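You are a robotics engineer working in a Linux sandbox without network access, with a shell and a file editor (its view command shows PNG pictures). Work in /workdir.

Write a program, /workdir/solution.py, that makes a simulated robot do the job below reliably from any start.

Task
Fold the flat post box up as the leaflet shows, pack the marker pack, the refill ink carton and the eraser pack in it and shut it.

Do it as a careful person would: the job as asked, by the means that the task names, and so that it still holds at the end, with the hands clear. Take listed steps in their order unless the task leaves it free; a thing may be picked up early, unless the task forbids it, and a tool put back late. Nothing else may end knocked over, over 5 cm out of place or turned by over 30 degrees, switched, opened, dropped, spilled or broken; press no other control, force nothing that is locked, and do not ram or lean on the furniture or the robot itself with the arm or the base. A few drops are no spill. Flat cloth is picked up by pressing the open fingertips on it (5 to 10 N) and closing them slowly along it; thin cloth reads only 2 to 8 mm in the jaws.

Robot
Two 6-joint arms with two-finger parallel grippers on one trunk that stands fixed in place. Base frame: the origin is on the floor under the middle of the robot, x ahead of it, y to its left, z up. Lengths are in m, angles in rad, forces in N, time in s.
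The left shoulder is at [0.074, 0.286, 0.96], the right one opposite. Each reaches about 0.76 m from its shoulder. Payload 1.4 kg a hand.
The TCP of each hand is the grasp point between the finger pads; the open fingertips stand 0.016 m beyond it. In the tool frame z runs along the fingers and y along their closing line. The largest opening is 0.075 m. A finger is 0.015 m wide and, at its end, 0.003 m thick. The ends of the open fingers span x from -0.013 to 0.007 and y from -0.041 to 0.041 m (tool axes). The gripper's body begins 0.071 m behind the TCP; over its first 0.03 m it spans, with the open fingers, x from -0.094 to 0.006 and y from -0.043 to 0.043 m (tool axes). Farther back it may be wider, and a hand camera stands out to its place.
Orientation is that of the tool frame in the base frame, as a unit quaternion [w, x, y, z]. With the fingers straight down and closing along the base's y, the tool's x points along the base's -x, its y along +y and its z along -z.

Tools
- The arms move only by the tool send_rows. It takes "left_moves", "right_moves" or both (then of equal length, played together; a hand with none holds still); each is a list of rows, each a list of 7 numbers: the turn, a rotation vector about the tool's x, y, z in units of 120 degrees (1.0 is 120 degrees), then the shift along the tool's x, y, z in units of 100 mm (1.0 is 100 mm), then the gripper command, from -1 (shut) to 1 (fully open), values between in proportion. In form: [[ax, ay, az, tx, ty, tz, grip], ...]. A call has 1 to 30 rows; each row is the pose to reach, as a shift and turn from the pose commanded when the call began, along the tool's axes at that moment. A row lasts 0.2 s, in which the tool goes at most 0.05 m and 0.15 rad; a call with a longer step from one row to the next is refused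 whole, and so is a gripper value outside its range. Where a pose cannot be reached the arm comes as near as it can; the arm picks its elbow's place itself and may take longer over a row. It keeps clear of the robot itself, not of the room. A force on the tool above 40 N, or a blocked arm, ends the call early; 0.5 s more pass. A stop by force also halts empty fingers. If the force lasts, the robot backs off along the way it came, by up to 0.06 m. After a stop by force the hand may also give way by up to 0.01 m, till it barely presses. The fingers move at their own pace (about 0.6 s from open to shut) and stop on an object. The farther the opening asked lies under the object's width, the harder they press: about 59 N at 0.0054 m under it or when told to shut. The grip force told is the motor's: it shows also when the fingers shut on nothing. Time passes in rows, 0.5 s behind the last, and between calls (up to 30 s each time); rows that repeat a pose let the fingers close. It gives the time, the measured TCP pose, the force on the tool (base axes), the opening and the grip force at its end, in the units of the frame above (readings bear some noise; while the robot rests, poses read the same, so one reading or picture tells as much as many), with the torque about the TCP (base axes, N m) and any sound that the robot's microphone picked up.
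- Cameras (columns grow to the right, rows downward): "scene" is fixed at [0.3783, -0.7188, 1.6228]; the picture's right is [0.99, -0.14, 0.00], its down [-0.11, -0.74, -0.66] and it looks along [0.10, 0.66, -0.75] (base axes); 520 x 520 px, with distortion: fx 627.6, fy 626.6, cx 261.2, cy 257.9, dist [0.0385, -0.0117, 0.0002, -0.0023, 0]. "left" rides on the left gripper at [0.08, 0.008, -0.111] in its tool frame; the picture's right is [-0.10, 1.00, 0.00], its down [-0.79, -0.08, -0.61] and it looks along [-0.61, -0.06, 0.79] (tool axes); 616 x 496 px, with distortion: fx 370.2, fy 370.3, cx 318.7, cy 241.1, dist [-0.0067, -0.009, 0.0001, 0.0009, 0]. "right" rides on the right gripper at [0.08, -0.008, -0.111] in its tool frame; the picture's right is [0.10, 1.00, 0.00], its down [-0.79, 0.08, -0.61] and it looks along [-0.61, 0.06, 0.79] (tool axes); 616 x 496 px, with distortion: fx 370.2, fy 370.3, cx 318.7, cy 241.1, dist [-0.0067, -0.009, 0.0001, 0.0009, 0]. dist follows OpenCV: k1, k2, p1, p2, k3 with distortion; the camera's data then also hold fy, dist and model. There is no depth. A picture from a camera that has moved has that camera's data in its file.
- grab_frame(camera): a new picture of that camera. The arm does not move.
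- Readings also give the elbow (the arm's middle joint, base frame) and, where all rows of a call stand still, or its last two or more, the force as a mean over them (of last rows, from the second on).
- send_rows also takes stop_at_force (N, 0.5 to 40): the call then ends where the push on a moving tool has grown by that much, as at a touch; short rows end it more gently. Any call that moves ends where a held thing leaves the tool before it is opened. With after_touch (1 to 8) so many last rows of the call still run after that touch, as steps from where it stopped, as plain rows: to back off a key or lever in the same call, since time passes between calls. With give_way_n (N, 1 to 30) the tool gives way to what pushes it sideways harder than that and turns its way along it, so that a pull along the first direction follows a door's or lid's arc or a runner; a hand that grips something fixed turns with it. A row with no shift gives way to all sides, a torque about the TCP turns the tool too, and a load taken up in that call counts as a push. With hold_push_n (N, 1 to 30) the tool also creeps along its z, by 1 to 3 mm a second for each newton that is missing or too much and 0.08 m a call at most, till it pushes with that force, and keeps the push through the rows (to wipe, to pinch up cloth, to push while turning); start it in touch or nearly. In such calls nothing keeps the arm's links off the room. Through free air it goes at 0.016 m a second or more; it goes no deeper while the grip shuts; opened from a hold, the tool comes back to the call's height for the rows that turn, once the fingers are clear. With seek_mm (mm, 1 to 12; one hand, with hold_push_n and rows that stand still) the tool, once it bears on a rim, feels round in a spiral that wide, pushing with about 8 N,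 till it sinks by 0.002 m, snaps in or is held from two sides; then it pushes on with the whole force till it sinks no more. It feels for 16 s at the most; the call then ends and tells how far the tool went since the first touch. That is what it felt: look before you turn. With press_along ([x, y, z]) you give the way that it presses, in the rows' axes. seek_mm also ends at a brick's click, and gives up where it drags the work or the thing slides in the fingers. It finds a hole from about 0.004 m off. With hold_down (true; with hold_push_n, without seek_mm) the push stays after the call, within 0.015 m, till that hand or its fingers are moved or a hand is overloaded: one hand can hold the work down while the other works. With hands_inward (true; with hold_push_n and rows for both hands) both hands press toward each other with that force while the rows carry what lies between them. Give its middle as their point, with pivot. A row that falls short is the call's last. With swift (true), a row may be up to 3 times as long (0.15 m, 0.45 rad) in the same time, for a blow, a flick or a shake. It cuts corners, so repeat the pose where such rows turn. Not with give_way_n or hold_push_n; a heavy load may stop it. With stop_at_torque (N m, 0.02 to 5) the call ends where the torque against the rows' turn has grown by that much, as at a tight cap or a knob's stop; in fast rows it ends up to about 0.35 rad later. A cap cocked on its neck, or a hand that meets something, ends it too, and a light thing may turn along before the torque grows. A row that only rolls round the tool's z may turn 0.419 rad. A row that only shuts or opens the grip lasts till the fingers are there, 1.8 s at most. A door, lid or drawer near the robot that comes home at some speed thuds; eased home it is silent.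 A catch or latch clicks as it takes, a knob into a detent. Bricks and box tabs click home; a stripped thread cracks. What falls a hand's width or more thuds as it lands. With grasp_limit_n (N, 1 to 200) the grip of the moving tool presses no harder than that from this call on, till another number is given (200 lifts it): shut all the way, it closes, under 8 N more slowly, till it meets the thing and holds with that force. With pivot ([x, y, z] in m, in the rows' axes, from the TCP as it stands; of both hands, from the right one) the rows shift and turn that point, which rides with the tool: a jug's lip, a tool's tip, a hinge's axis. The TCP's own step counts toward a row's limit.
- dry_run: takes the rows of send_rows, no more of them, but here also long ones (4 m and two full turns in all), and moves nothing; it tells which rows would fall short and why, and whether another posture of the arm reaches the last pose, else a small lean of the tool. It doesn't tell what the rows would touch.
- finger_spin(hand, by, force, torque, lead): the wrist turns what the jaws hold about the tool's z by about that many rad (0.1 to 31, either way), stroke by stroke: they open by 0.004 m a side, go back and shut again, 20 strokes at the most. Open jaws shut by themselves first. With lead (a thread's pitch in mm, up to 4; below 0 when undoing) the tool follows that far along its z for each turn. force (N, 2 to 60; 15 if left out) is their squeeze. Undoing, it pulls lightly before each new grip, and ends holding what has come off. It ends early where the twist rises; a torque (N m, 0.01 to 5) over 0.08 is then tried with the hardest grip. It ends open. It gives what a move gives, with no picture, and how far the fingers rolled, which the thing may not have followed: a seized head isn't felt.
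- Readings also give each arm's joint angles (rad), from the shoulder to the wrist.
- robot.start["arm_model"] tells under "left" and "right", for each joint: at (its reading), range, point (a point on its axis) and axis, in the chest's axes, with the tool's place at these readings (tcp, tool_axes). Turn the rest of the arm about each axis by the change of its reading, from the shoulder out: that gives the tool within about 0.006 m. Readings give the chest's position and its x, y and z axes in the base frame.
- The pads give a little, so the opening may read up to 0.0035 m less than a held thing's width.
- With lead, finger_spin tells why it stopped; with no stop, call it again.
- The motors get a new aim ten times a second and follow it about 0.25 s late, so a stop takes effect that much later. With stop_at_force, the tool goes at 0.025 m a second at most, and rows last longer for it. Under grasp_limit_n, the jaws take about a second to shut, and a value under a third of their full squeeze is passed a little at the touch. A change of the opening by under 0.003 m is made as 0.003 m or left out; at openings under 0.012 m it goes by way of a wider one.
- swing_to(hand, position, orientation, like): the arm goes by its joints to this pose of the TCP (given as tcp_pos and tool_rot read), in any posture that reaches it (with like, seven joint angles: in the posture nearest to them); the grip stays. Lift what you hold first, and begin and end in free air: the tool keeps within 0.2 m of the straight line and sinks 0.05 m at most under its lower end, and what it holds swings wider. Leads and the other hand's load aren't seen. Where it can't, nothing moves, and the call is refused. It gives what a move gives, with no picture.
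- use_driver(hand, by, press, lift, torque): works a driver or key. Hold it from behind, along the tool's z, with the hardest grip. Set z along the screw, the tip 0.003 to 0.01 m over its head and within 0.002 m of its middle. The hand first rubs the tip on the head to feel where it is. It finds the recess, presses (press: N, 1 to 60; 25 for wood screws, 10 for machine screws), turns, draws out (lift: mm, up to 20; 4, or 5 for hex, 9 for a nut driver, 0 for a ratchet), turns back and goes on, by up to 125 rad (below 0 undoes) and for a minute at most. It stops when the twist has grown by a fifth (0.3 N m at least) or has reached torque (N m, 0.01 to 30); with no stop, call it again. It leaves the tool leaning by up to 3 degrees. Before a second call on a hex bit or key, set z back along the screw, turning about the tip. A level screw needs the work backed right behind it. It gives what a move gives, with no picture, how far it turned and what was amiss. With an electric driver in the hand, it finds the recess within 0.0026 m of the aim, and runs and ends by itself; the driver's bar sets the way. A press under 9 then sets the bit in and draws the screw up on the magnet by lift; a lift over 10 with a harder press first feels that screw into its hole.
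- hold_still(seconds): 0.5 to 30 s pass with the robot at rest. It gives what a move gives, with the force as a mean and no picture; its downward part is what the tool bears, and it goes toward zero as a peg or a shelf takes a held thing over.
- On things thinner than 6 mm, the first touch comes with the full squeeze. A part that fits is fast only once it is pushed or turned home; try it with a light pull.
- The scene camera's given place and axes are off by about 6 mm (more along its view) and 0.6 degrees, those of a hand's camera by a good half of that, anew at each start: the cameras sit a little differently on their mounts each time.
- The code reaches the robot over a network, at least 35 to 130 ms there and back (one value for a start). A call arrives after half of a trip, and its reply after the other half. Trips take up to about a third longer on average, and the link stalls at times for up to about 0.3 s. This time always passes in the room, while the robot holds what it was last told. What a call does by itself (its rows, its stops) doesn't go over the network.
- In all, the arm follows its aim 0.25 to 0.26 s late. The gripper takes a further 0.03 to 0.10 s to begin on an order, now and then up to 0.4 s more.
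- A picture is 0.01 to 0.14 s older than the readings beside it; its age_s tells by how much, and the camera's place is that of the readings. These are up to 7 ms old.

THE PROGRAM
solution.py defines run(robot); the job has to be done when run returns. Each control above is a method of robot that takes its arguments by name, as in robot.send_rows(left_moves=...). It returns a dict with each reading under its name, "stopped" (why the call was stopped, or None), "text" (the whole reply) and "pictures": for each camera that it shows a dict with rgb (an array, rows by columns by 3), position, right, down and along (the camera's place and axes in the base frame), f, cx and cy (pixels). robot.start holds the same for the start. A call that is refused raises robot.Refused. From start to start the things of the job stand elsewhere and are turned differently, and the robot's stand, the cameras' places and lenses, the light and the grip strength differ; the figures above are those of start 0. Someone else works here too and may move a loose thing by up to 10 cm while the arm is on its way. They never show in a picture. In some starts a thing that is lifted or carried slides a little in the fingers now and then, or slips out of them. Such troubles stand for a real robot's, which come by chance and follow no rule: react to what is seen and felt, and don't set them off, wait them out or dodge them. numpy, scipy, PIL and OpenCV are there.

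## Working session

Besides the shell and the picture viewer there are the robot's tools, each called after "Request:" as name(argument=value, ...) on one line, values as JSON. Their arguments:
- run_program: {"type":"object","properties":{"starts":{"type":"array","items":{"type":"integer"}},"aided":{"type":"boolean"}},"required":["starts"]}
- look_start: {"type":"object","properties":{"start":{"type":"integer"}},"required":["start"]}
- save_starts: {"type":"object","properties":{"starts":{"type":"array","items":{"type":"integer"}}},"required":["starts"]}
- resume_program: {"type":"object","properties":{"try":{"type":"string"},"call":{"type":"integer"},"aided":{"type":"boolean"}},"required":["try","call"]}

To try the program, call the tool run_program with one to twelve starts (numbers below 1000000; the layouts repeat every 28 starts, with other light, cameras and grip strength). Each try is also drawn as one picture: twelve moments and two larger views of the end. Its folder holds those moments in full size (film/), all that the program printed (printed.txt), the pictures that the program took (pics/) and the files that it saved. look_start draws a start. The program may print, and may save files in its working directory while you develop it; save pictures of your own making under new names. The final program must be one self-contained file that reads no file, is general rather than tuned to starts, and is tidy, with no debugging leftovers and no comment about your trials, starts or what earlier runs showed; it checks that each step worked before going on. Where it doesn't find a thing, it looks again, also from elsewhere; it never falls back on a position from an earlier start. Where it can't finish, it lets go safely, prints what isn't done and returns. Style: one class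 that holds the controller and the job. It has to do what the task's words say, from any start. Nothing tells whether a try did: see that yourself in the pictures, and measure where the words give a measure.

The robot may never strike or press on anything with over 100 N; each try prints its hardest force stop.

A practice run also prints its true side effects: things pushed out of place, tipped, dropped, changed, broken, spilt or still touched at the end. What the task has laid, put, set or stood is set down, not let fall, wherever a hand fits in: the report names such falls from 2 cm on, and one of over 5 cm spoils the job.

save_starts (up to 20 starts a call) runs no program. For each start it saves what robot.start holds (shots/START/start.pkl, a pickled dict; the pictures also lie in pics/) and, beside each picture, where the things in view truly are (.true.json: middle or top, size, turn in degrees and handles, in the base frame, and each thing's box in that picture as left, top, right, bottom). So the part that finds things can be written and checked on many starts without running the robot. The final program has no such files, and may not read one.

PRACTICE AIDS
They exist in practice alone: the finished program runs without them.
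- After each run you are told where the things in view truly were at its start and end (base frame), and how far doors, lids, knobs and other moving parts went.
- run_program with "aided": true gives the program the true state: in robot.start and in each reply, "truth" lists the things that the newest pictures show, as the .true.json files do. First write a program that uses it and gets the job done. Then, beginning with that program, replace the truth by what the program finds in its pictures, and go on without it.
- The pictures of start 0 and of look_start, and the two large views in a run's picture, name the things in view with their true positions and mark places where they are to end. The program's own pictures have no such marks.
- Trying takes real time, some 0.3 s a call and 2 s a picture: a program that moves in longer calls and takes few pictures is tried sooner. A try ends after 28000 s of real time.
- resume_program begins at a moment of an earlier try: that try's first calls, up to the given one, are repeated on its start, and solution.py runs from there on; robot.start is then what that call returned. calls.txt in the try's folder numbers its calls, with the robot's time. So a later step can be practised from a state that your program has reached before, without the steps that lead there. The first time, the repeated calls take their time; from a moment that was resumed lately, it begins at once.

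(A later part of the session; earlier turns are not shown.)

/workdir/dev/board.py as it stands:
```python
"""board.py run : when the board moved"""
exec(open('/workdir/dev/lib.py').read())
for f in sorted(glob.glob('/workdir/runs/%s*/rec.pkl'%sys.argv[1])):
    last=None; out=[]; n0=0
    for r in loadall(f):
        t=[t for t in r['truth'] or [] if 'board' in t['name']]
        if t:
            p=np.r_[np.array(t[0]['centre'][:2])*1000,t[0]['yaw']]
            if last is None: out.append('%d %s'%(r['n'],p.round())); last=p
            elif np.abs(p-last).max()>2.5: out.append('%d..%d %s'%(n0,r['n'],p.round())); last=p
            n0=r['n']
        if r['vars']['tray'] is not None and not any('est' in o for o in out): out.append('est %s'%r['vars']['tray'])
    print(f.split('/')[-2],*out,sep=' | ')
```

```bash
cd /workdir; for n in 51 52 53 54 55 56 57 58 59 61 62 78; do echo "$n $(tail -1 runs/109_start$n/log.txt | cut -c1-80) $(grep -E '==' runs/109_start$n/log.txt | sed -E 's/^[0-9]+ == //' | sort | uniq -c | awk '$1>1+($2=="front"||$2=="back")' | tr -s ' ' | tr '\n' ' ')"; done; python dev/board.py 109; cut -c1-160 runs/109_start51/log.txt | head -40
```

```text
51 Stopped: could not bring the box within reach. Not done: folding the walls, fold 
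52 The box is folded, packed and shut.  2 right front ear  2 right wing  2 shut 
53 The box is folded, packed and shut.  2 right wing 
54 The box is folded, packed and shut. 
55 Stopped: the lid does not stay shut. Not done: shutting the box.  3 right side  6 shut 
56 Stopped: found no place where the arms reach the lid. Not done: shutting the box  2 left wing  4 shut 
57 The box is folded, packed and shut.  2 eraser pack 
58 The box is folded, packed and shut.  2 refill ink carton 
59 The box is folded, packed and shut. 
61 The box is folded, packed and shut.  5 back  3 left wing  2 marker pack  4 right wing  2 shut 
62 The box is folded, packed and shut. 
78 The box is folded, packed and shut.  2 left side  2 left wing 
109_start51 | 6 [ 480. -163.   94.] | est [ 480.  -160.     4.5]
109_start52 | 9 [603. -92. 161.] | est [596.  -96.   73.5]
109_start53 | 6 [ 467. -173.  177.] | est [ 468. -176.   87.]
109_start54 | 6 [ 400. -106.   37.] | est [ 408. -112.  126.]
109_start55 | 6 [ 458. -162.  -75.] | est [ 456.  -164.    13.5]
109_start56 | 6 [ 563. -219.  104.] | est [ 568. -220.   15.] | 569..582 [ 573. -229.  109.] | 582..592 [ 581. -263.  113.] | 670..673 [ 582. -267.  114.] | 673..688 [ 588. -272.  116.]
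109_start57 | 6 [ 545. -210.  173.] | est [ 544. -212.   84.]
109_start58 | 3 [ 407. -198.  126.] | est [ 412. -204.   36.]
109_start59 | 3 [ 458. -267.  -74.] | est [ 456.  -264.    16.5]
109_start61 | 3 [ 398. -220.  -15.] | est [ 392.  -220.    76.5]
109_start62 | 3 [ 376. -315.  -81.] | est [ 388. -320.    9.]
109_start78 | 3 [ 558. -341.  -87.] | est [ 560.  -336.     1.5]
carry to [301. 222.  75.] left 3 0 
way right side left [-0.   0.2 -1. ] [ 0.  33.5] [ 0.6  0.1 -0.8]
  ## 16 ["right hand out of reach, approached as far as the arm can: row 4 (row 4: the arm would meet the robot's body; "]
carry to [323. 269.  75.] left 3 0 
way right side left [-0.   0.2 -1. ] [-30.   58.5] [ 0.6  0.  -0.8]
  ## 33 ["right hand out of reach, approached as far as the arm can: row 17 (row 17: the arm would meet the robot's body"]
carry to [315. 261.  75.] left 3 0 
way right side left [-0.   0.2 -1. ] [-30.   58.5] [ 0.6  0.  -0.8]
  ## 38 ["right hand out of reach, approached as far as the arm can: row 17 (row 17: the arm would meet the robot's body"]
carry to [315. 262.  75.] left 3 0 
way right side left [-0.   0.2 -1. ] [-30.   58.5] [ 0.6  0.  -0.8]
  ## 43 ["right hand out of reach, approached as far as the arm can: row 16 (row 16: the arm would meet the robot's body"]
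carry to [315. 263.  75.] left 3 0 
way right side left [-0.   0.2 -1. ] [-30.   58.5] [ 0.6  0.  -0.8]
  ## 48 ["right hand out of reach, approached as far as the arm can: row 15 (row 15: the arm would meet the robot's body"]
carry to [315. 264.  75.] left 8 0 
way right side left [-0.   0.2 -1. ] [-30.   58.5] [ 0.6  0.  -0.8]
  ## 53 ["right hand out of reach, approached as far as the arm can: row 16 (row 16: the arm would meet the robot's body"]
Stopped: could not bring the box within reach. Not done: folding the walls, folding the lid's flap and wings, checking the back ears, packing the goods, shuttin
```

```bash
cd /workdir && grep -n "== shut" runs/109_start56/log.txt | head -1; sed -n "$(( $(grep -n '== eraser' runs/109_start56/log.txt | tail -1 | cut -d: -f1) + 3 )),\$p" runs/109_start56/log.txt | cut -c1-190 | tr -s ' ' | head -70; echo; tail -24 runs/109_start62/log.txt | cut -c1-190 | tr -s ' '
```

```text
164:483 == shut
off [ 0. -8. 0.]
461 lower r [-29.9 -49.8 16.8] F [1 2 6] w34/10N [437. 11. 144.] 
463 REFIND
465 look s 0.71 [ 6. -3. -0.] 
467 look l 0.72 [ 5. -2. -0.] 
467 spot eraser l [12. -6. -3.] in [-20. -47. 11.] -2 0
467 spot refill l [ 6. -4. 0.] in [-19. 42. 14.] 1 0
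467 spot marker l [ 7. -4. 1.] in [29. 6. 12.] 0 0
carry to [445. 32. 106.] right 16 0 
470 look r 0.74 [ 5. -2. -0.] 
476 look r 0.76 [ 8. -2. -0.] 
way lid left [-0.6 -0. -0.8] [-55.5 40. ] [ 0.6 -0.5 -0.6]
478 look r 0.71 [ 8. -2. -1.] 
483 == shut
491 half l [29.8 -1.3 77.4] F [5 3 4] w0/45N r [-60.7 30.2 54.1] F [-4 6 18] w7/0N [442. 33. 107.] back=90 rbe=90 lid=48
494 slide l [19. -0.4 78.2] F [6 5 3] w0/45N [442. 33. 107.] lid=55
496 slid l [20. -0.9 77.6] F [0 0 3] w0/45N r [-60.8 30.2 54.2] F [-4 4 17] w7/0N [442. 33. 107.] 
box slid [445.1 29.7 107.3]
499 look r 0.49 [-5. -0. -0.] lid=57(56) flap=56?(50)
502 touch r [-23. 0.5 121.7] F [0 0 3] w55/0N [442. 33. 107.] flap=52
504 catch r [-29.2 0.1 103.5] F [0 0 4] w55/0N [442. 33. 107.] back=88 lid=67 flap=56
507 fence l [104.3 5.9 11.2] F [ 4 0 19] w75/0N r [-29.4 0.8 102. ] F [0 0 4] w55/0N [442. 33. 107.] 
521 tuck r [-28.8 -4.3 69.1] F [-6 4 21] w57/8N [439. 37. 105.] back=85 lid=75 flap=84
530 tuck r [-3.1 0.4 63.8] F [ 0 -2 3] w55/3N [436. 34. 103.] lid=71 flap=131
532 REFIND
536 look s 0.63 [ 4. 13. -0.] back=89 lid=86 flap=80? lw=92 rw=92
538 look r 0.77 [ 7. -3. -0.] back=48(50) lid=45(42) flap=73(75) lw=97(99) rw=92(92)
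way lid left [-0.6 -0. -0.8] [-55.5 0. ] [ 0.6 -0.3 -0.7]
540 look r 0.72 [ 7. -4. -0.] 
544 look l 0.83 [ 6. -4. -0.] 
545 == shut
553 half l [29.5 -3.5 76.3] F [4 4 0] w0/46N r [-60.4 -11.4 53.5] F [-3 -3 16] w8/0N [469. -64. 108.] back=89 lid=54 flap=75
556 slide l [18.8 -0.6 77.3] F [4 3 2] w0/45N [469. -64. 108.] back=90 lid=57
558 slid l [20. -1.5 76.9] F [2 1 3] w0/45N r [-60.4 -10.7 52.5] F [ 0 4 16] w8/0N [469. -64. 108.] 
box slid [475.5 -68.6 107.2]
561 look r 0.46 [ 5. -13. -1.] lid=43(59) flap=65(62)
564 touch r [-33.8 -3.4 122.8] F [0 1 1] w55/0N [469. -65. 107.] lid=60 flap=62
566 catch r [-41.9 -0.1 98.5] F [ 1 -1 3] w55/0N [469. -65. 107.] flap=68
569 fence l [93.5 -1.8 11.4] F [ 5 -1 21] w75/0N r [-42.5 0.4 97.4] F [ 1 -1 3] w55/0N [469. -65. 107.] back=83 lid=59 flap=70
 ## 577 ['stopped in row 3 (right hand): the held thing left the tool; the commanded pose is now the measured one']
582 tuck r [ 4.3 -10. 72.6] F [-3 3 20] w54/0N [469. -65. 107.] back=69 flap=111
584 REFIND
588 look s 0.69 [ 8. -51. 2.] back=51 lid=49 flap=66 lw=92 rw=92
590 look r 0.81 [ 6. -2. -0.] back=48(50) lid=44(42) flap=73(74) lw=97(99) rw=90(90)
way lid left [-0.6 0. -0.8] [-55.5 40. ] [ 0.6 -0.3 -0.7]
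592 look r 0.70 [ 6. -2. -0.] 
598 == shut
606 half l [27. -0.3 77.6] F [0 1 1] w0/45N r [-62.8 34.1 51.1] F [-5 1 16] w7/0N [ 480. -128. 113.] back=89 lbe=92 lid=56 flap=74
609 slide l [12.4 -0.6 81.5] F [4 2 2] w0/45N [ 480. -128. 113.] lid=60
611 slid l [12.6 -0.6 81.2] F [0 0 3] w0/45N r [-63.5 33.8 51. ] F [-4 -1 14] w7/0N [ 480. -128. 113.] 
box slid [ 483.8 -133.1 112.8]
614 look r 0.62 [ 2. -15. -1.] lid=51(62) flap=60(60)
617 touch r [-34.1 13.6 120.9] F [ 0 -1 2] w55/0N [ 480. -128. 113.] lid=63 flap=60
619 catch r [-38.4 17.3 101.7] F [ 0 -3 2] w55/0N [ 480. -128. 113.] 
622 fence l [97.2 2.6 11.8] F [10 3 23] w74/0N r [-38.8 17.9 100.7] F [0 0 2] w55/0N [ 480. -128. 113.] back=86 lid=55 flap=70
 ## 626 ['stopped in row 4 (right hand): the held thing left the tool; the commanded pose is now the measured one']
632 tuck r [-10. 15.5 59. ] F [0 4 3] w54/2N [ 480. -128. 113.] lid=76 flap=127
634 REFIND
639 look s 0.79 [ 3. -8. 0.] back=47 lid=49 flap=75 lw=92 rw=91
641 look r 0.79 [ 6. -2. -0.] back=49(51) lid=46(43) flap=75(76) lw=97(98) rw=91(90)
way lid left [-0.6 0. -0.8] [-55.5 40. ] [ 0.6 -0.3 -0.7]
643 look r 0.68 [ 6. -1. -0.] 
649 == shut
657 half l [28.5 -0.8 76.7] F [5 3 1] w0/45N r [-59.8 29.7 52.7] F [-6 -4 14] w7/0N [ 476. -133. 114.] back=90 lbe=90 lid=54 flap=76
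660 slide l [22.1 2.1 76.3] F [6 2 5] w0/45N [ 476. -133. 113.] lid=58
662 slid l [22.6 2.7 76.4] F [-2 -3 5] w0/45N r [-61. 29.7 52.9] F [-4 -4 15] w6/0N [ 476. -133. 113.] 
box slid [ 479.8 -136.6 113.1]
665 look r 0.57 [ 2. -12. -0.] lid=46(60) flap=60(60)
668 touch r [-34. -17.4 122.1] F [-1 -1 3] w55/0N [ 476. -133. 113.] lid=61 flap=60
670 catch r [-35.6 -15.3 103.1] F [0 0 2] w55/0N [ 476. -133. 113.] flap=64

466 look r 0.59 [ 9. 2. -0.] 
470 look r 0.62 [ 8. 4. -0.] 
way lid left [-0.6 -0. -0.8] [-55.5 -40. ] [ 0.6 -0.3 -0.7]
472 look r 0.72 [ 9. 2. -1.] 
476 look l 0.52 [13. -3. 0.] 
477 == shut
487 half l [ 32.2 -14. 75.1] F [3 2 1] w0/38N r [-57.3 -55. 53.9] F [-4 0 16] w8/0N [372. -83. 101.] back=91 lid=55
490 slide l [ 29.7 -10.9 75.3] F [11 7 5] w0/37N [372. -83. 101.] 
492 slid l [ 30.9 -12.1 74.6] F [4 2 4] w0/38N r [-57.5 -54.9 53.7] F [-4 1 16] w8/0N [372. -83. 101.] 
box slid [385.3 -81.2 458.5]
495 look r 0.50 [14. -8. -0.] back=85(91) lid=50(56) flap=56?(47)
498 touch r [-26.5 -11.3 126.1] F [-1 0 1] w55/0N [372. -83. 101.] flap=47
500 catch r [-37.1 -11. 102.6] F [ 1 -2 3] w55/0N [372. -83. 101.] lid=59 flap=59
503 fence l [103. -10.7 11.6] F [ 6 1 21] w75/0N r [-33.6 -10.4 102.2] F [1 0 2] w55/0N [373. -87. 101.] lid=57 flap=68
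515 tuck r [-19.8 -8.5 54.4] F [ 0 -3 -1] w55/1N [373. -88. 100.] back=87 rbe=90 lbe=89 lid=85 flap=96
517 hop r [-59.8 -13. 72. ] F [ 2 -6 -1] w66/0N [374. -94. 100.] lid=92 flap=88
521 home r [-62.6 -8. 45.5] F [0 1 5] w66/0N [374. -94. 100.] lid=96 flap=84
528 spot marker r FAILED in [32. 6. 12.] 0 0
528 spot refill r FAILED in [-16. 39. 14.] -1 0
528 spot eraser r FAILED in [-21. -35. 11.] 1 0
528 REFIND
530 look s 0.80 [10. 5. 1.] back=86 lid=97 flap=84 lw=92 rw=92
532 look r 0.75 [10. 5. 0.] back=88(88) lid=96(96) flap=85(84) lw=92(94) rw=92
The box is folded, packed and shut.
```

```bash
cd /workdir && f(){ sed -n "$(grep -n '== shut' runs/109_start$1/log.txt | head -1 | cut -d: -f1),\$p" runs/109_start$1/log.txt | grep -vE " (half|slid|touch|fence) |^box|spot .*FAILED" | cut -c1-150 | tr -s ' ' | sed -E 's/ F \[[^]]*\]//g' | head -$2; echo; }; f 55 50; f 52 34; f 61 30
```

```text
529 == shut
540 slide l [30.5 5.4 75.9] w0/46N [476. 118. 113.] lid=49
545 look r 0.53 [-6. -2. -4.] lid=48(49) flap=54(56)
550 catch r [-28.5 19.3 104.7] w55/0N [476. 118. 113.] back=88 lid=63 flap=70
565 tuck r [-26. 15.9 68.5] w56/6N [474. 119. 112.] back=85 lid=75 flap=85
578 tuck r [-22.5 19.6 56.5] w56/1N [465. 117. 104.] back=87 lw=91 lid=86 flap=96
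580 hop r [-46.5 5.6 75.2] w66/0N [473. 103. 106.] lid=93 flap=87
584 home r [-49.6 12.4 46.8] w66/0N [473. 103. 106.] lid=96 flap=84
590 spot marker l
590 REFIND
592 look s 0.71 [ 4. -2. -1.] back=52 lid=27 flap=56? lw=92 rw=92
594 look l 0.73 [-1. -2. -0.] back=88(88) lid=95(96) flap=80?(84) lw=94(91) rw=92
way lid left [-0.6 -0. -0.8] [-55.5 40. ] [ 0.6 -0.5 -0.6]
597 look r 0.81 [-1. -2. -0.] flap=80?(84)
601 look l 0.74 [-1. -2. -0.] flap=80?(83)
602 == shut
613 slide l [ 5.6 -1.2 49.6] w0/40N [473. 103. 106.] 
618 look r 0.53 [ 0. -3. 0.] back=85(90) lid=37(93) flap=80?(85)
623 catch r [-29.9 17.6 95.7] w55/0N [473. 103. 106.] 
637 tuck r [-0.2 30.8 60.2] w55/0N [473. 103. 106.] 
639 REFIND
643 look s 0.71 [ 3. -2. -1.] back=52 lid=26 flap=56? lw=92 rw=93
645 look l 0.73 [-1. -2. -0.] back=88(88) lid=95(96) flap=80?(82) lw=94(91) rw=92(92)
way lid left [-0.6 -0. -0.8] [-55.5 40. ] [ 0.6 -0.5 -0.6]
648 look r 0.80 [-1. -2. -0.] flap=80?(82)
652 look l 0.72 [-1. -2. -0.] flap=80?(82)
653 == shut
664 slide l [ 3.4 -0.5 49. ] w0/40N [474. 101. 106.] back=88 lid=95 flap=83
669 look r 0.51 [-1. -3. -1.] lid=55(95) flap=85(83)
674 catch r [-30.9 18.7 93.5] w54/0N [474. 101. 106.] 
689 tuck r [ 1.3 32. 59.5] w54/0N [474. 101. 106.] 
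691 REFIND
695 look s 0.68 [ 3. -2. 0.] back=52 lid=16 flap=55 lw=92 rw=93
697 look l 0.73 [-1. -2. -0.] back=88(88) lid=95(96) flap=80?(82) lw=92(91) rw=92
way lid left [-0.6 -0. -0.8] [-55.5 40. ] [ 0.6 -0.5 -0.6]
700 look r 0.81 [-1. -2. -0.] flap=80?(82)
704 look l 0.74 [-2. -1. -0.] flap=80?(82)
705 == shut
714 slide l [ 5.9 2.4 49.8] w0/46N [475. 99. 105.] 
719 look r 0.53 [-2. -3. -0.] lid=55(93) flap=84(86)
724 catch r [-32.2 20.4 94.4] w56/0N [475. 99. 105.] 
739 tuck r [-0.2 33.4 59.7] w56/0N [475. 99. 105.] 
741 REFIND
745 look s 0.71 [ 3. -2. -0.] back=52 lid=27 flap=56? lw=92 rw=95
747 look l 0.73 [-1. -2. -0.] back=88(88) lid=95(96) flap=80?(82) lw=94(91) rw=92
way lid left [-0.6 -0. -0.8] [-55.5 40. ] [ 0.6 -0.5 -0.6]
750 look r 0.81 [-2. -2. -0.] flap=80?(82)
754 look l 0.71 [-1. -2. -0.] flap=80?(82)
755 == shut
764 slide l [ 5.5 1.1 50.1] w0/46N [476. 97. 105.] 

507 == shut
520 slide l [ 27.6 -30.5 75.1] w0/46N [422. 112. 114.] lid=56
525 look r 0.00 FAILED [-7. -6. 1.] lid=56(56) flap=54?(51) rbe=85(90)
526 REFIND
529 look s 0.82 [-10. -1. 0.] back=50 lid=31(31) flap=50?(51) lw=93(96) rw=95(94)
531 look l 0.70 [-9. 0. -1.] back=54(53) lid=31(34) flap=67(56) lw=94(96) rw=95(94)
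way lid left [-0.6 -0. -0.8] [-55.5 40. ] [ 0.6 -0.3 -0.7]
534 look r 0.52 [-9. -0. -1.] flap=67(56)
538 look l 0.57 [-9. 1. -0.] flap=71(56) rw=101(94)
539 == shut
551 slide l [29. 9.4 76.6] w0/41N [425. 84. 105.] lid=53
556 look r 0.60 [-11. -8. -0.] inner=97(92) lid=46(52) flap=61(52)
561 catch r [-34.2 9.5 101.3] w55/0N [425. 84. 105.] lid=58 flap=69
580 tuck r [-21.7 15.3 54.8] w56/2N [425. 84. 105.] back=87 lid=85 flap=96
582 hop r [-65.8 7.2 72.7] w66/0N [425. 84. 105.] lid=93 flap=87
586 home r [-69.2 13.9 45.6] w66/0N [425. 84. 105.] lid=96 flap=84
592 REFIND
594 look s 0.81 [-10. 1. -0.] back=88 lid=89 flap=84 lw=92 rw=92
596 look l 0.76 [-9. -1. -0.] back=87(88) lid=95(96) flap=84(84) lw=92(94) rw=92
The box is folded, packed and shut.

529 == shut
540 slide l [19.1 15.5 79. ] w0/42N [402. 109. 99.] lid=57
545 look r 0.60 [-13. -15. 0.] top=83(77) lid=40(58) flap=56?(46)
550 catch r [-41.9 28.3 99.9] w55/0N [401. 108. 99.] flap=62
 ## 556 ['stopped in row 1 (right hand): the held thing left the tool; the commanded pose is now the measured one']
565 tuck r [30.3 30.2 65.9] w55/6N [411. 89. 101.] back=73 flap=96
567 REFIND
571 look s 0.50 [-55. 114. 15.] back=50 lid=19 flap=54? lw=93 rw=92
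573 look l 0.00 FAILED [-52. 113. 16.] top=83(77) back=50(48) lid=19(31) flap=54?(56) lw=92(94) rw=92
576 look r 0.46 [-8. 5. 4.] top=83(77) back=49(48) lid=52(31) flap=-12(56) lw=91(94) rw=92
way back left [-0. -0.6 -0.8] [-15 92] [ 0.6 0. -0.8]
578 look r 0.48 [-5. 23. -2.] top=83(77) lid=51(31) flap=-12(56)
582 look l 0.48 [-8. 18. -1.] top=83(77) lid=52(31) flap=-12(56)
583 == back
586 grip l [ 89. 1.6 180.2] w0/45N [459. -28. 80.] back=47 lid=32 flap=56
588 look l 0.62 [ 0. 31. 1.] top=83(77) lid=53(30) flap=-14(56)
way back left [-0. -0.4 -0.9] [-15 92] [ 0.6 0. -0.8]
592 look r 0.51 [-6. 21. -1.] top=83(77) lid=53(30) flap=-14(56) rw=94(99)
596 look l 0.56 [-7. 3. -1.] top=83(77) lid=53(30) flap=-14(56) rw=93(99)
597 == back
600 grip l [ 71. 40.3 177. ] w0/46N [460. -30. 78.] back=44 lid=30
602 look l 0.65 [-6. 1. -0.] top=83(77) lid=49?(30) flap=-3?(56)
603 look s 0.75 [-9. 1. 0.] top=83(77) lid=30(30) flap=60(56)
way back left [ 0.4 -0.6 -0.6] [-15 92] [ 0.6 0. -0.8]
607 look r 0.66 [-10. 2. -1.] top=83(77)
611 look l 0.78 [-7. 1. 1.] top=83(77)
612 == back
618 look l 0.77 [-12. 4. 0.] top=83(77) back=7(7) lid=9(9) flap=62(57)
carry to [451. 75. 113.] left 16 0 
625 look l 0.76 [-11. 1. -0.] top=83(77)
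```

```bash
cd /workdir; ls; wc -l src/*; ls dev; ls runs | tail -20
```

```text
bak
dev
pics
runs
shots
solution.py
src
start0
v
   353 src/a_geometry.py
    75 src/a_hunt.py
   347 src/a_paths.py
   273 src/b_control.py
   347 src/c_vision.py
   290 src/c_zplan.py
   131 src/d_fold.py
   227 src/e_pack.py
  2043 total
board.py
board2.py
crop.py
dbg.py
ed.py
feas.py
final.py
gaps.py
lg.py
lg.sh
lib.py
mk.sh
mock.py
mockall.sh
old
ortho.npy
ortho.py
prises.py
show.py
spots.py
t2.py
t3.py
t4.py
t5.py
t_ajar.py
t_goods.py
t_map.py
t_survey.py
t_tray.py
tail.py
tips.py
tq.py
track.py
x.py
y.py
y2.py
y_front.py
y_roll.py
z.py
107_start43
107_start44
107_start45
107_start46
107_start47
107_start48
107_start49
108_start45
109_start51
109_start52
109_start53
109_start54
109_start55
109_start56
109_start57
109_start58
109_start59
109_start61
109_start62
109_start78
```

```bash
cd /workdir; cat src/e_pack.py
```

```text
    # ------------------------------------------------------------ packing

    def best_pick(self, name, hand, pitch):
        """The strokes that pick one of the goods up with the least lean, and the room that they have."""
        frame, now, rated = self.lying(self.goods[name]), self.box @ self.tool(hand), []
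        boxed = (np.abs(apply(inv(self.box), frame[:3, 3])[:2]) < (62, 92)).all()
        for heading, lean in product((0, 180), (0,) if boxed else (0, -8, 8, -16, 16)):
            strokes = picking(name, stance(heading, pitch, lean), 9 if boxed else 22)
            poses = frame @ [strokes[key][-1][0] for key in ("reach", "lift", "view")]
            room = 300 * solve(hand, poses, np.radians(self.state[ERRORS[hand]][:6]))[1].min() - 10
            rated.append((min(room, 20) - abs(lean) / 2 + 3 * poses[0, :3, 0] @ now[:3, 0], room, strokes))
        return max(rated, key=itemgetter(0))[1:]

    def fetch(self, name):
        """Finds one of the goods and gets it within reach. Returns the room to pick it up, by hand and pitch."""
        for tries in range(4):
            self.seek(name)
            rooms = {(hand, pitch): self.best_pick(name, hand, pitch)[0] for hand, pitch in product(SIDE, (8, 22, 38))}
            point = self.lying(self.goods[name])[:3, 3]
            hand = "left" if point[1] > 0 else "right"
            out = from_base(hand, point)
            if max(rooms.values()) > 0 and (tries > 1 or np.hypot(*out) < (545 if name in self.missed else 615)):
                return rooms
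            path, frame = drawing(name, np.hypot(*out)), pose(rot(UP, bearing(out)), point)
            self.log(self.n, "DRAW", hand, np.hypot(*out), max(rooms.values()))
            if 500 < np.hypot(*out) < 715 and self.travel(hand, path[0], frame):
                self.move({hand: path[1:]}, 8, frame)
                self.settle(hand)
        raise RuntimeError(f"the {name} lies out of reach")

    def pack_ways(self, name):
        rooms = self.fetch(name)
        return [way_of(name, hand, placing(name, stance(heading, pitch)), pitch / 50)
                for (hand, pitch), heading in product(rooms, (90, -90)) if rooms[hand, pitch] >= min(12, max(rooms.values()))]

    def pick(self, name, hand, pitch):
        """Follows one of the goods till it lies right under the hand, and lifts it."""
        for _ in range(4):
            place = self.goods[name]
            room, strokes = self.best_pick(name, hand, pitch)
            if not (room > -8 and self.travel(hand, strokes["view"][0], self.lying(place)) and self.spot(name, self.grab(hand))):
                return False
            if np.hypot(*(self.goods[name] - place)[:2]) < 7:
                break
        strokes, frame = self.best_pick(name, hand, pitch)[1], self.lying(self.goods[name])
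        if not self.move({hand: strokes["reach"]}, 8, frame):
            return False
        lack = (frame @ strokes["reach"][-1][0] - self.box @ self.tool(hand))[:3, 3]
        frame = pose(p=np.clip(lack, -8, 8)) @ frame
        self.move({hand: strokes["reach"][-1:]}, 8, frame)
        self.limit_grip(hand, GRIP_FORCE)
        self.tell("reach %s %s" % (lack, apply(inv(self.lying(self.goods[name])) @ self.box, self.fingertips(hand))), cam=None)
        return self.move({hand: strokes["grip"] + strokes["lift"]}, 12, frame) and self.holds(name, hand)

    def holds(self, name, hand):
        return GOODS[name][2] - 6 < self.opening(hand) < GOODS[name][1] + 4

    def put_in(self, name, hand, strokes, pitch):
        """Sets one of the goods down in the box, allowing for how it sits in the jaws. Returns whether it was still held."""
        grasp = inv(aim(stance(0, pitch), GRIP_HEIGHT * UP, 0)[0])
        self.load = apply(grasp, CORNERS * np.add(GOODS[name], 10) - 5 * UP)[np.array(FACES)]
        for height in (40, 60, 50):
            if self.approach(hand, strokes, height):
                break
            self.look("scene")
        self.load = ()
        frame = self.box @ pose(p=-strokes["lower"][0][0][:3, :3] @ self.off_grasp(name, hand, grasp))
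        self.log("off", (inv(self.box) @ frame)[:3, 3])
        held = self.holds(name, hand) and self.move({hand: strokes["lower"]}, 7, frame) and self.holds(name, hand)
        self.tell("lower", hand, cam=None)
        self.move({hand: strokes["release"]}, 9, frame)
        return held

    def inside(self, name):
        """Whether one of the goods lies in the box and leaves room for the wings and the flap."""
        corners = apply(inv(self.box) @ self.lying(self.goods[name]), CORNERS * GOODS[name])
        return (np.abs(corners[:, :2] - (5, 0)) < (62, 84)).all()

    def pack(self, way):
        name, hand, strokes = way[:3]
        pitch = np.degrees(np.arccos(-strokes["lower"][0][0][2, 2]))
        if self.pick(name, hand, pitch):
            placed = self.put_in(name, hand, strokes, pitch)
        else:
            placed = False
            self.retreat(hand)
            self.missed.add(name)
        self.settle(hand)
        self.limit_grip(hand)
        if placed:
            self.refind()
            self.packed = {good for good in self.packed | {name} if not self.spot(good, self.picture) or self.inside(good)}

    def pack_goods(self):
        for name in [*GOODS] * 3:
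            if name not in self.packed:
                self.hands_off()
                self.repeat([name], self.pack_ways, self.pack, lambda good, _: good in self.packed)

    # ------------------------------------------------------------ shutting

    def shut_ways(self):
        ways = []
        for hand, along in product(SIDE, (-40, 0, 40)):
            tucks = [way_of("flap", OTHER[hand], tucking(along + aside, stance(heading, pitch)), pitch / 5 + abs(aside) / 2)
                     for aside, heading, pitch in product((-15, 0, 15), (90, -90), (0, 15, 30))]
            ways += [way_of("lid", hand, shutting(along, stance(heading, pitch), self.angle("back"), self.angle("lid")),
                            pitch / 100 + abs(along) / 40, RIM_PRESSES, tucks) for heading, pitch in product((90, -90), (0, 25))]
        return ways

    def bring_lid_over(self, hand, strokes):
        """Leaves the hand bearing straight down on the lid, as any other push would slide the box once that is let go."""
        self.work(hand, strokes["enter"] + strokes["raise"], 8)
        self.bend(hand, strokes["bend"], 30)
        self.reading = self.robot.hold_still(seconds=6)
        self.tell("half", hand, self.helper)
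        self.extra[hand] *= 0
        through = self.work(hand, strokes["slide"], 6) and self.insist(hand, 1, 14)
        self.tell("slide", hand)
        T = self.tool(hand)
        self.joints[hand], self.lag[hand], self.extra[hand] = self.read_joints(hand), np.zeros(6), np.zeros(6)
        return through and self.work(hand, [(T, aim(T[:3, :3], UP, 0, (-1, 0, -4))[1])])

    def catch_flap(self, way):
        """The hand that held the box takes the lid over by its flap. Returns the way in which it does."""
        self.tell("slid", way.hand, self.helper)
        before = self.fingertips(way.hand)
        self.let_go()
        self.expect_place(4, self.state[PLACE] + self.box[:3, :2] @ (self.fingertips(way.hand) - before)[:2] * 1.25)
        self.log("box slid", self.state[PLACE])
        self.expect_folds(3, back=89, lid=44, flap=(self.angle("flap"), 6))  # so that the hand comes from well above
        tuck = self.sequel(way, self.box)[0]
        if not self.approach(tuck.hand, tuck.strokes, guesses=({"lid": (56, 3)}, {"lid": (49, 6)})):
            return None
        back, lid, flap = self.chain("flap")
        shift = flap_spot(back, min(lid, sum(AJAR[:2]) - back), flap) - flap_spot(*AJAR)
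        self.move({tuck.hand: tuck.strokes["touch"]}, 6, self.box @ pose(p=shift))
        self.tell("touch", tuck.hand)
        self.move({tuck.hand: tuck.strokes["catch"]}, 4)
        self.tell("catch", tuck.hand)
        return tuck

    def tuck_flap(self, way, tuck):
        """Returns whether the fingers end up on a lid that is down."""
        hand, strokes, T = tuck.hand, tuck.strokes, way.strokes["fence"][-1][0]
        self.helper, self.hold = way.hand, Hold(tuple(apply(T, TIP * UP)), T[:3, :3], 18, OPEN, OPEN)
        self.move({way.hand: way.strokes["fence"]}, 9)
        self.tell("fence", way.hand, hand)
        # If the flap's edge lands on the front wall, the finger lets it rise and turns it farther in.
        turn, down = strokes["bend"][1:3], strokes["bend"][3:]
        for path in [strokes["bend"]] + [[(pose(p=(more, 0, 2 + more)) @ T, effort) for T, effort in turn] + down for more in (4, 8)]:
            through, (u, _, z) = self.bend(hand, path, 25, VERTICAL, 5), self.fingertips(hand)
            home = through and z < 64 and u < -5
            self.tell("tuck", hand)
            self.extra[hand] *= 0
            if home or u > -5:
                break
        if home:
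            self.work(hand, strokes["hop"], 8)
            self.tell("hop", hand)
            self.work(hand, strokes["press"], 5)
            self.insist(hand, 2, 20, VERTICAL)
            self.tell("home", hand)
            home = bool(38 < self.fingertips(hand)[2] < 55)
        self.reading = self.robot.hold_still(seconds=20 if home else 0.5)
        self.work(hand, strokes["release"][0 if home else -1:])
        self.settle(hand)
        return home

    def is_shut(self):
        """From behind, a box whose lid has sprung up looks much like a shut one, but it shows its goods."""
        self.hands_off()
        hand = "left" if self.box[1, 3] > 0 else "right"
        self.peer(hand, self.box[:3, 3])
        picture = self.grab(hand)
        if any(self.spot(name, picture) for name in GOODS):
            return False
        self.refind(*(lid_guess(*angles) for angles in (*DOWN, *SPRUNG[:2])))
        return self.chain("lid").sum() > 173

    def shut(self):
        """One hand brings the lid over; the other holds the box, then tucks the flap in."""
        for _ in range(6):
            if self.chain("lid").sum() < 150:
                with suppress(RuntimeError):
                    self.fold_lid(6)
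            way = self.prepare(self.shut_ways())
            self.log(self.n, "== shut")
            tuck = self.bring_lid_over(way.hand, way.strokes) and self.catch_flap(way)
            self.move({way.hand: way.strokes["leave"]}, 9)
            home = tuck and self.tuck_flap(way, tuck)
            if home and self.is_shut():
                return
            if tuck and not home:  # a wing may have landed on its side wall
                self.limp = {"back", *WINGS}
            self.guesses = [lid_guess(*angles) for angles in ((*SPRUNG, DOWN[1]) if tuck else SPRUNG[1:])]
            self.refind(*self.guesses)
        raise RuntimeError("the lid does not stay shut")

    # ------------------------------------------------------------ the job

    def stand_clear(self):
        for hand in SIDE:
            if hand != self.helper and self.fingertips(hand)[2] < 55:
                self.retreat(hand)
        self.hands_off()
        for hand in [*SIDE] * 2:
            self.park(hand)

    def run(self):
        steps = {"finding the flat box": self.survey, "folding the walls": self.fold_walls,
                 "folding the lid's flap and wings": self.fold_lid, "checking the back ears": self.check_ears,
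                 "packing the goods": self.pack_goods, "shutting the box": self.shut}
        try:
            for what in list(steps):
                steps[what]()
                del steps[what]
            print("The box is folded, packed and shut.")
        except (RuntimeError, self.robot.Refused) as trouble:
            print(f"Stopped: {trouble}. Not done: {', '.join(steps)}.")
        finally:
            self.stand_clear()


def run(robot):
    BoxPacker(robot).run()
```

```bash
cd /workdir; cat src/c_zplan.py
```

```text
    # ------------------------------------------------------------ choosing how and where

    def ease(self, hand, poses, forces, opening):
        """Room to the joints' limits and to things for tool poses, and the balls of the arm as it
        is and as it is commanded."""
        errors = self.state[ERRORS[hand]]
        poses, offsets = pose(p=(*-errors[6:8], 0)) @ poses, np.radians(errors[:6])
        margin, balls = arm_balls(hand, poses, opening, offsets)
        led_margin, led_balls = arm_balls(hand, led(hand, poses, forces, offsets), opening) if np.any(forces) else (margin, balls)
        room = np.minimum(300 * np.minimum(margin, led_margin) - 10, 0.45 * np.minimum(off_body(balls), off_body(led_balls)))
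        balls = balls + (*errors[6:8], 0, 0)
        tips = balls[..., [0, len(FINGER_BALLS)], :]
        ground = np.where(tips[..., 2] < TABLE + 20, self.room(tips)[0], np.inf).min(-1)
        room = np.min([room, ground, self.clearance(balls), thrust(hand, poses[..., 3], forces)], 0)
        return room, np.array([balls, led_balls])

    def leeway(self, way, boxes):
        """How much room an arm has for its strokes, for each pose of the box."""
        room = 720 - np.linalg.norm(from_base(way.hand, boxes @ way.keys[0][0, :, 3]), axis=1)
        if way.holds:
            points = np.einsum("nij,kj->nki", boxes, [(*point, 1) for point in {hold.point for hold in way.holds}])
            room = np.minimum(room, np.minimum(firmness(OTHER[way.hand], points), self.room(points)[0] - 10).max(1))
        for T, force, opening in zip(*way.keys):
            open_ = room > 0
            room[open_] = np.minimum(room[open_], self.ease(way.hand, boxes[open_] @ T, boxes[open_, :3, :3] @ force, opening)[0])
        return room

    def rate(self, way, box):
        """The room that a way has, the balls of the arm along it, and its hardest level push."""
        keys, forces, opening = way.keys
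        forces = forces @ box[:3, :3].T
        ease, balls = self.ease(way.hand, box @ keys, forces, opening)
        return ease.min(), balls, forces[np.hypot(*forces.T[:2]).argmax()] * [1, 1, 0]

    def sequel(self, way, box):
        """The best of a way's sequels, and the room that it has."""
        T, effort = sum(way.strokes.values(), [])[-1]
        first = self.ease(way.hand, box @ T, box[:3, :3] @ effort[1:4], effort[0])[1]
        rooms = []
        for sequel in way.sequels:
            ease, balls, _ = self.rate(sequel, box)
            rooms.append(min(ease, 40, *gap(balls, first[:, None]).min(1) - ARMS_APART))
        best = np.argmax([room - sequel.cost * (room > 20) for room, sequel in zip(rooms, way.sequels)])
        return way.sequels[best], rooms[best]

    def best_way(self, ways, place, spare=8):
        """The cheapest of the ways that can be done at that place, and a hold for the other hand.
        A hand that holds the blank already keeps its hold."""
        box, rated = on_table(*place), []
        for way in ways:
            if not self.hold or (way.hand != self.helper and self.hold.point in [hold.point for hold in way.holds]):
                ease, balls, push = self.rate(way, box)
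                if ease > spare:
                    rated.append((way.cost - min(ease, 50) / 50, len(rated), way, balls.reshape(2, -1, 4), COUNTER * push))
        standing = self.box_balls(box)
        standing = standing[standing[:, 2] > TABLE + 10]
        for _, _, way, balls, push in sorted(rated):
            if not way.holds:
                return way, None
            holds = [self.hold] if self.hold else way.holds
            poses = box @ np.array([[pose(hold.R, hold.point + z * UP - TIP * hold.R[:, 2]) for z in (0, 70)] for hold in holds])
            ease, helper = self.ease(OTHER[way.hand], poses, np.array([(-UP * hold.force - push, 0 * UP) for hold in holds]), 0)
            leeway = np.min([ease.min(1), self.room(poses[:, 0, :3, 3])[0] - 10, firmness(OTHER[way.hand], poses[:, 0, :3, 3]),
                             gap(helper[0, :, 0], standing) + [0.3 * spare + 2 * hold.point[2] for hold in holds],
                             [hold.room for hold in holds]], 0)
            fit = leeway > spare
            apart = (gap(helper[:, fit, 0], balls[:, None]).T - ARMS_APART).min(1)
            leeway[fit] = np.minimum(leeway[fit], np.where(apart > 5, apart, -9))
            i = np.argmax(np.minimum(leeway, 45) - 40 * poses[:, 0, 2, 2] * (leeway > spare))
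            if leeway[i] > spare and (not way.sequels or self.sequel(way, box)[1] > spare):
                return way, holds[i]
        return None, None

    def footing(self, boxes):
        """How far the box stays from the things on the table, and its base from the table's edge."""
        points = self.box_balls(np.eye(4))
        edge, low, _ = self.room(np.einsum("nij,kj->nki", boxes, points))
        return np.minimum(low.min(1), edge[:, (np.abs(points[:, :2]) < [64, 94]).all(1)].min(1) + 10)

    def handles(self):
        """The ways to take hold of the box to slide it; only a grip on a wall can turn it too."""
        sides = [s for which, s in SIDE.items() if self.angle(which + " side") > 70 and self.chain("lid").sum() < 75]
        grips = grip_holds([(0, 91.5 * s, 25) for s in sides], 0) + grip_holds([(-58, 0, 28)], 0, 90) * (self.clicks >= 2)
        holds = {"wall": grips, "base": press_holds([(30, 0)], 8)[::7] * (len(sides) < 2 and self.clicks < 2)}
        return [way_of(name, hand, holding(hold), 3 * hold.R[2, 2] + 2 * (name == "base"))
                for hand, name in product(SIDE, holds) for hold in holds[name]]

    def relocate(self, ways, later, away=False):
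        """Moves the box to a place where one of the ways can be done, and the later ones too if
        possible, or else to a place from which it gets there with another grip. Returns the room to ask for there."""
        steps = np.indices(2 * MOST_STEPS + 1).reshape(3, -1).T - MOST_STEPS
        here, places = self.state[PLACE], self.state[PLACE] + steps * STEP
        boxes, handles = on_table(*places.T), self.handles()
        footing, grips = self.footing(boxes), np.zeros((len(steps), len(handles)), "i1")
        worst = footing[len(steps) // 2] - 4
        for i, handle in enumerate(handles):
            free = (footing > min(worst, 4)) & ((handle.name == "wall") | (steps[:, 2] == 0))
            grips[free, i] = np.clip(self.leeway(handle, boxes[free]), 0, np.clip(footing[free] + 12, 12, 50))

        def room_from(start):
            """The room that each handle has on the straight way to each place."""
            cells = np.rint(np.linspace(start + 0 * steps, steps, 12)).astype(int) + MOST_STEPS
            return grips[np.ravel_multi_index(cells.T, 2 * MOST_STEPS + 1)].min(1)

        def passable(stop, goal, least):
            """Whether the box keeps clear of things on its way by that stop; it may begin nearer to them."""
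            path = np.vstack([np.linspace(here, places[stop], 24), np.linspace(places[stop], places[goal], 24)])
            return (self.footing(on_table(*path.T)) > np.minimum(worst + np.abs((path - here) / STEP).max(1) * 2, least)).all()

        steps, places, boxes, footing = [values[(footing > 4) & grips.any(1)] for values in (steps, places, boxes, footing)]
        room = room_from(0)
        direct = room.max(1)
        leeways = [np.array([self.leeway(way, boxes) for way in options]) for options in [ways, *later]]
        for spare, least in ((16, 12), (8, 9), (3, 6), (0, 3)):
            cost = np.linalg.norm(steps, axis=1) / 16 - np.interp(footing, (8, 16, 40), (-1.5, 0.4, 1)) + (direct < 12)
            cost += 3 * away * (np.abs(steps).max(1) < 3) + np.where(footing > least, 0, np.inf)
            for i, (options, leeway) in enumerate(zip([ways, *later], leeways)):
                costs = np.array([[way.cost] for way in options]) + 2 - np.minimum(leeway, 50) / 25
                cost += np.where(leeway > spare, costs, 2.5 if i else np.inf).min(0) * 0.7 ** i
            for _ in range(min(150, np.isfinite(cost).sum())):
                best = cost.argmin()
                via = np.minimum(direct, room_from(steps[best]).max(1)) * (np.abs(steps - steps[best]) <= MOST_STEPS).all(1)
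                length = np.linalg.norm([steps, steps - steps[best]], axis=-1).sum(0)
                stops = [stop for stop in (best, *np.argsort(length - np.minimum(via, 32) + 99 * (via < 12))[:12])
                         if via[stop] >= 12 and passable(stop, best, least)]
                if stops and self.best_way(ways, places[best], spare)[0]:
                    rooms = room[stops[0]]
                    handle = handles[np.argmax(np.where(rooms >= 12, rooms / 25 - [h.cost for h in handles], -9))]
                    self.log("carry to", places[stops[0]].round(), handle.hand, spare, _, places[best].round() if stops[0] != best else "")
                    if steps[stops[0]].any():
                        self.carry(handle, np.linspace(here, places[stops[0]], 12))
                    return min(spare / 2, spare - 3)
                cost += 0.5 * (np.abs(steps - steps[best]).max(1) < 3)
                cost[best] = np.inf
        raise RuntimeError("found no place where the arms reach the " + ways[0].name)

    def carry(self, way, places):
        """Slides the box through these places."""
        hand, strokes = way.hand, way.strokes
        self.park(OTHER[hand])
        if not self.approach(hand, strokes):
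            return self.refind()
        T, effort = strokes["hold"][-1]
        T = pose(p=3 * UP * (effort[3] == 0)) @ T
        self.move({hand: strokes["hold"] + [(T, effort)] + [(inv(self.box) @ on_table(*place) @ T, effort) for place in places[1:]]}, 18)
        self.insist(hand, 2, 30, LEVEL)
        self.expect_place(6 - effort[3], places[-1])
        self.move({hand: strokes["release"]}, 18)
        if not self.look(hand):
            self.refind()

    def approach(self, hand, strokes, height=HOVER, blind=False, guesses=()):
        """Hovers over the start of the strokes and looks. Returns whether the hand got there and
        the box is where it was."""
        hover, place = shifted(next(iter(strokes.values()))[0], UP * height), self.state[PLACE].copy()
        if not (self.travel(hand, hover) and (self.look(hand, *guesses) or blind)) or np.abs(self.state[PLACE] - place).max() > 30:
            return False
        arrived = self.move({hand: [hover]}, step=6)
        self.settle(hand)
        return arrived

    def prepare(self, ways, later=()):
        """Moves the box if it must, sets the helping hand on it and hovers with the working one."""
        sure, spare = False, 8
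        for _ in range(12):
            way, hold = self.best_way(ways, self.state[PLACE], spare)
            if self.hold and not way:
                self.hands_off()
                continue
            if not way:
                spare = self.relocate(ways, later)
                continue
            self.log("way", way.name, way.hand, next(iter(way.strokes.values()))[0][0][:3, 2], *([np.array(hold.point[:2]), hold.R[:, 2]] if hold and not self.hold else []))
            if not self.hold:
                self.park(way.hand if hold else OTHER[way.hand])
            if hold and not self.hold and self.approach(OTHER[way.hand], holding(hold), 65, sure):
                self.helper, self.hold = OTHER[way.hand], hold
                if not self.move({self.helper: holding(hold)["hold"]}, PACE["hold"]):
                    self.let_go()
                    spare += 12
                    continue
                self.expect_place()
            if hold is self.hold and self.approach(way.hand, way.strokes, blind=sure):
                return way
            self.refind()
            sure, spare = True, spare + 8 * sure
        raise RuntimeError("could not bring the box within reach")

    # ------------------------------------------------------------ working on the box

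    def fingertips(self, hand):
        return apply(self.tool(hand), TIP * UP)

    def work(self, hand, path, step=12.0):
        """Moves one hand while the other, if it holds the blank, leans against its push."""
        paths = {hand: path}
        if self.hold:
            T = inv(self.box) @ self.true_pose(self.helper, self.joints[self.helper])
            paths[self.helper] = [(T, aim(T[:3, :3], UP, self.hold.shut, -UP * self.hold.force - push[1:4] * [COUNTER, COUNTER, 0])[1])
                                  for _, push in path]
        return self.move(paths, step)

    def bend(self, hand, path, most=75.0, axes=1, step=8, last=2):
        """Follows a path against a stiff crease. Returns whether there was no stop."""
        return all(self.work(hand, [point], step) and self.insist(hand, last if point is path[-1] else 2 * point[1][1:].any(), most, axes)
                   for point in path)

    def bearing_down(self, hand, waypoint, gain):
        """An arm that pushes away from its shoulder tends to rise, and one that pushes toward it to dig in."""
        T, effort = waypoint
        out = unit((T[:3, 3] - apply(inv(self.box), (60, 300 * SIDE[hand], 0)))[:2])
        push = gain * effort[1:3]
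        return T, np.r_[effort[0], push, effort[3] - 0.48 * push @ out, gain * effort[4:]]

    def perform(self, hand, strokes):
        """Runs the strokes from the hover and leaves the hand in free air. Returns whether all went well."""
        through, gain = self.move({hand: [shifted(next(iter(strokes.values()))[0], 6 * UP)]}), 1.0
        for key, path in strokes.items():
            if key in ("push", "rock", "prise"):
                path = [self.bearing_down(hand, waypoint, gain) for waypoint in path]
            through = through and (self.bend(hand, path, last=4) if key == "bend" else self.work(hand, path, PACE.get(key, 12)))
            # The jaws' motor bears half of a push on one finger, and tells it without the friction of the arm.
            felt = 2 * self.reading[hand + "_grip_force"]
            checks = {"grip": self.opening(hand) > 0.8, "push": felt > 1.2, "rock": felt > 1.2, "press": felt < 20,
                      "prise": "bend" not in strokes or self.fingertips(hand)[2] < 70}
            through = through and checks.get(key, True)
            self.tell(key, hand, cam=hand)
            if not through:
                self.retreat(hand)
                break
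            if key == "push":
                gain = np.clip(PRISE / felt, 0.78, 1.15)
        self.settle(hand)
        return through

    def retreat(self, hand, rise=60):
        """Stops pushing, lets go and rises from wherever the hand is."""
        here = self.tool(hand), self.effort[hand]
        self.work(hand, [shifted(here, UP * height, max(self.opening(hand), 30)) for height in (1, 2, 4, rise)])

    def let_go(self):
        """Takes the helping hand off the blank."""
        if self.hold:
            path = holding(self.hold)["release"]
            self.move({self.helper: path}, 14, self.true_pose(self.helper, self.joints[self.helper]) @ inv(path[0][0]))
            self.helper = self.hold = None
            self.expect_place()

    def hands_off(self):
        """The hands leave in the reverse order of their coming, so that neither is in the other's way."""
        if self.hold:
            self.park(OTHER[self.helper])
            self.let_go()

    def repeat(self, names, ways_for, act, done):
        """Works on these things till each is done. Each further try prefers another way and is judged
        more leniently, and after three tries the box is moved."""
        tried, last = {name: [] for name in names}, None
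        while todo := [name for name, ways in tried.items()
                       if not done(name, 2 * max(len(ways) - 1, 0)) or name in self.limp and len(ways) < 3]:
            if max(len(tried[name]) for name in todo) >= 9:
                raise RuntimeError("failed with the " + " and the ".join(todo))
            options = [[way._replace(cost=way.cost + tried[name].count(i) / 2) for i, way in enumerate(ways_for(name))]
                       for name in todo]
            if last in todo and len(tried[last]) % 3 == 0:
                self.hands_off()
                self.relocate(options[todo.index(last)], (), away=True)
            way = self.prepare(sum(options, []), options if len(todo) > 1 else ())
            last = way.name
            tried[last] += [i for ways in options for i, option in enumerate(ways) if option is way]
            self.log(self.n, "==", way.name)
            act(way)
        self.guesses = ()

    def beyond(self, least, hinge=None):
        return lambda name, slack: self.angle(hinge or name) > least - slack

    def chain(self, name):
        """The angles of the hinges that carry a panel."""
        return self.state[FOLDS][CARRIED[NAMES.index(name)]]

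    def fold(self, way, hinges, *outcomes):
        """Does a step and looks which outcome it had, if any; the first one is the wanted one."""
        through = self.perform(way.hand, way.strokes)
        self.inspect(way.hand, hinges[-1], *(dict(zip(hinges, angles)) for angles in (*outcomes, ())[::1 if through else -1]))
        if through:
            self.limp.discard(way.name)
        else:
            self.hands_off()
```

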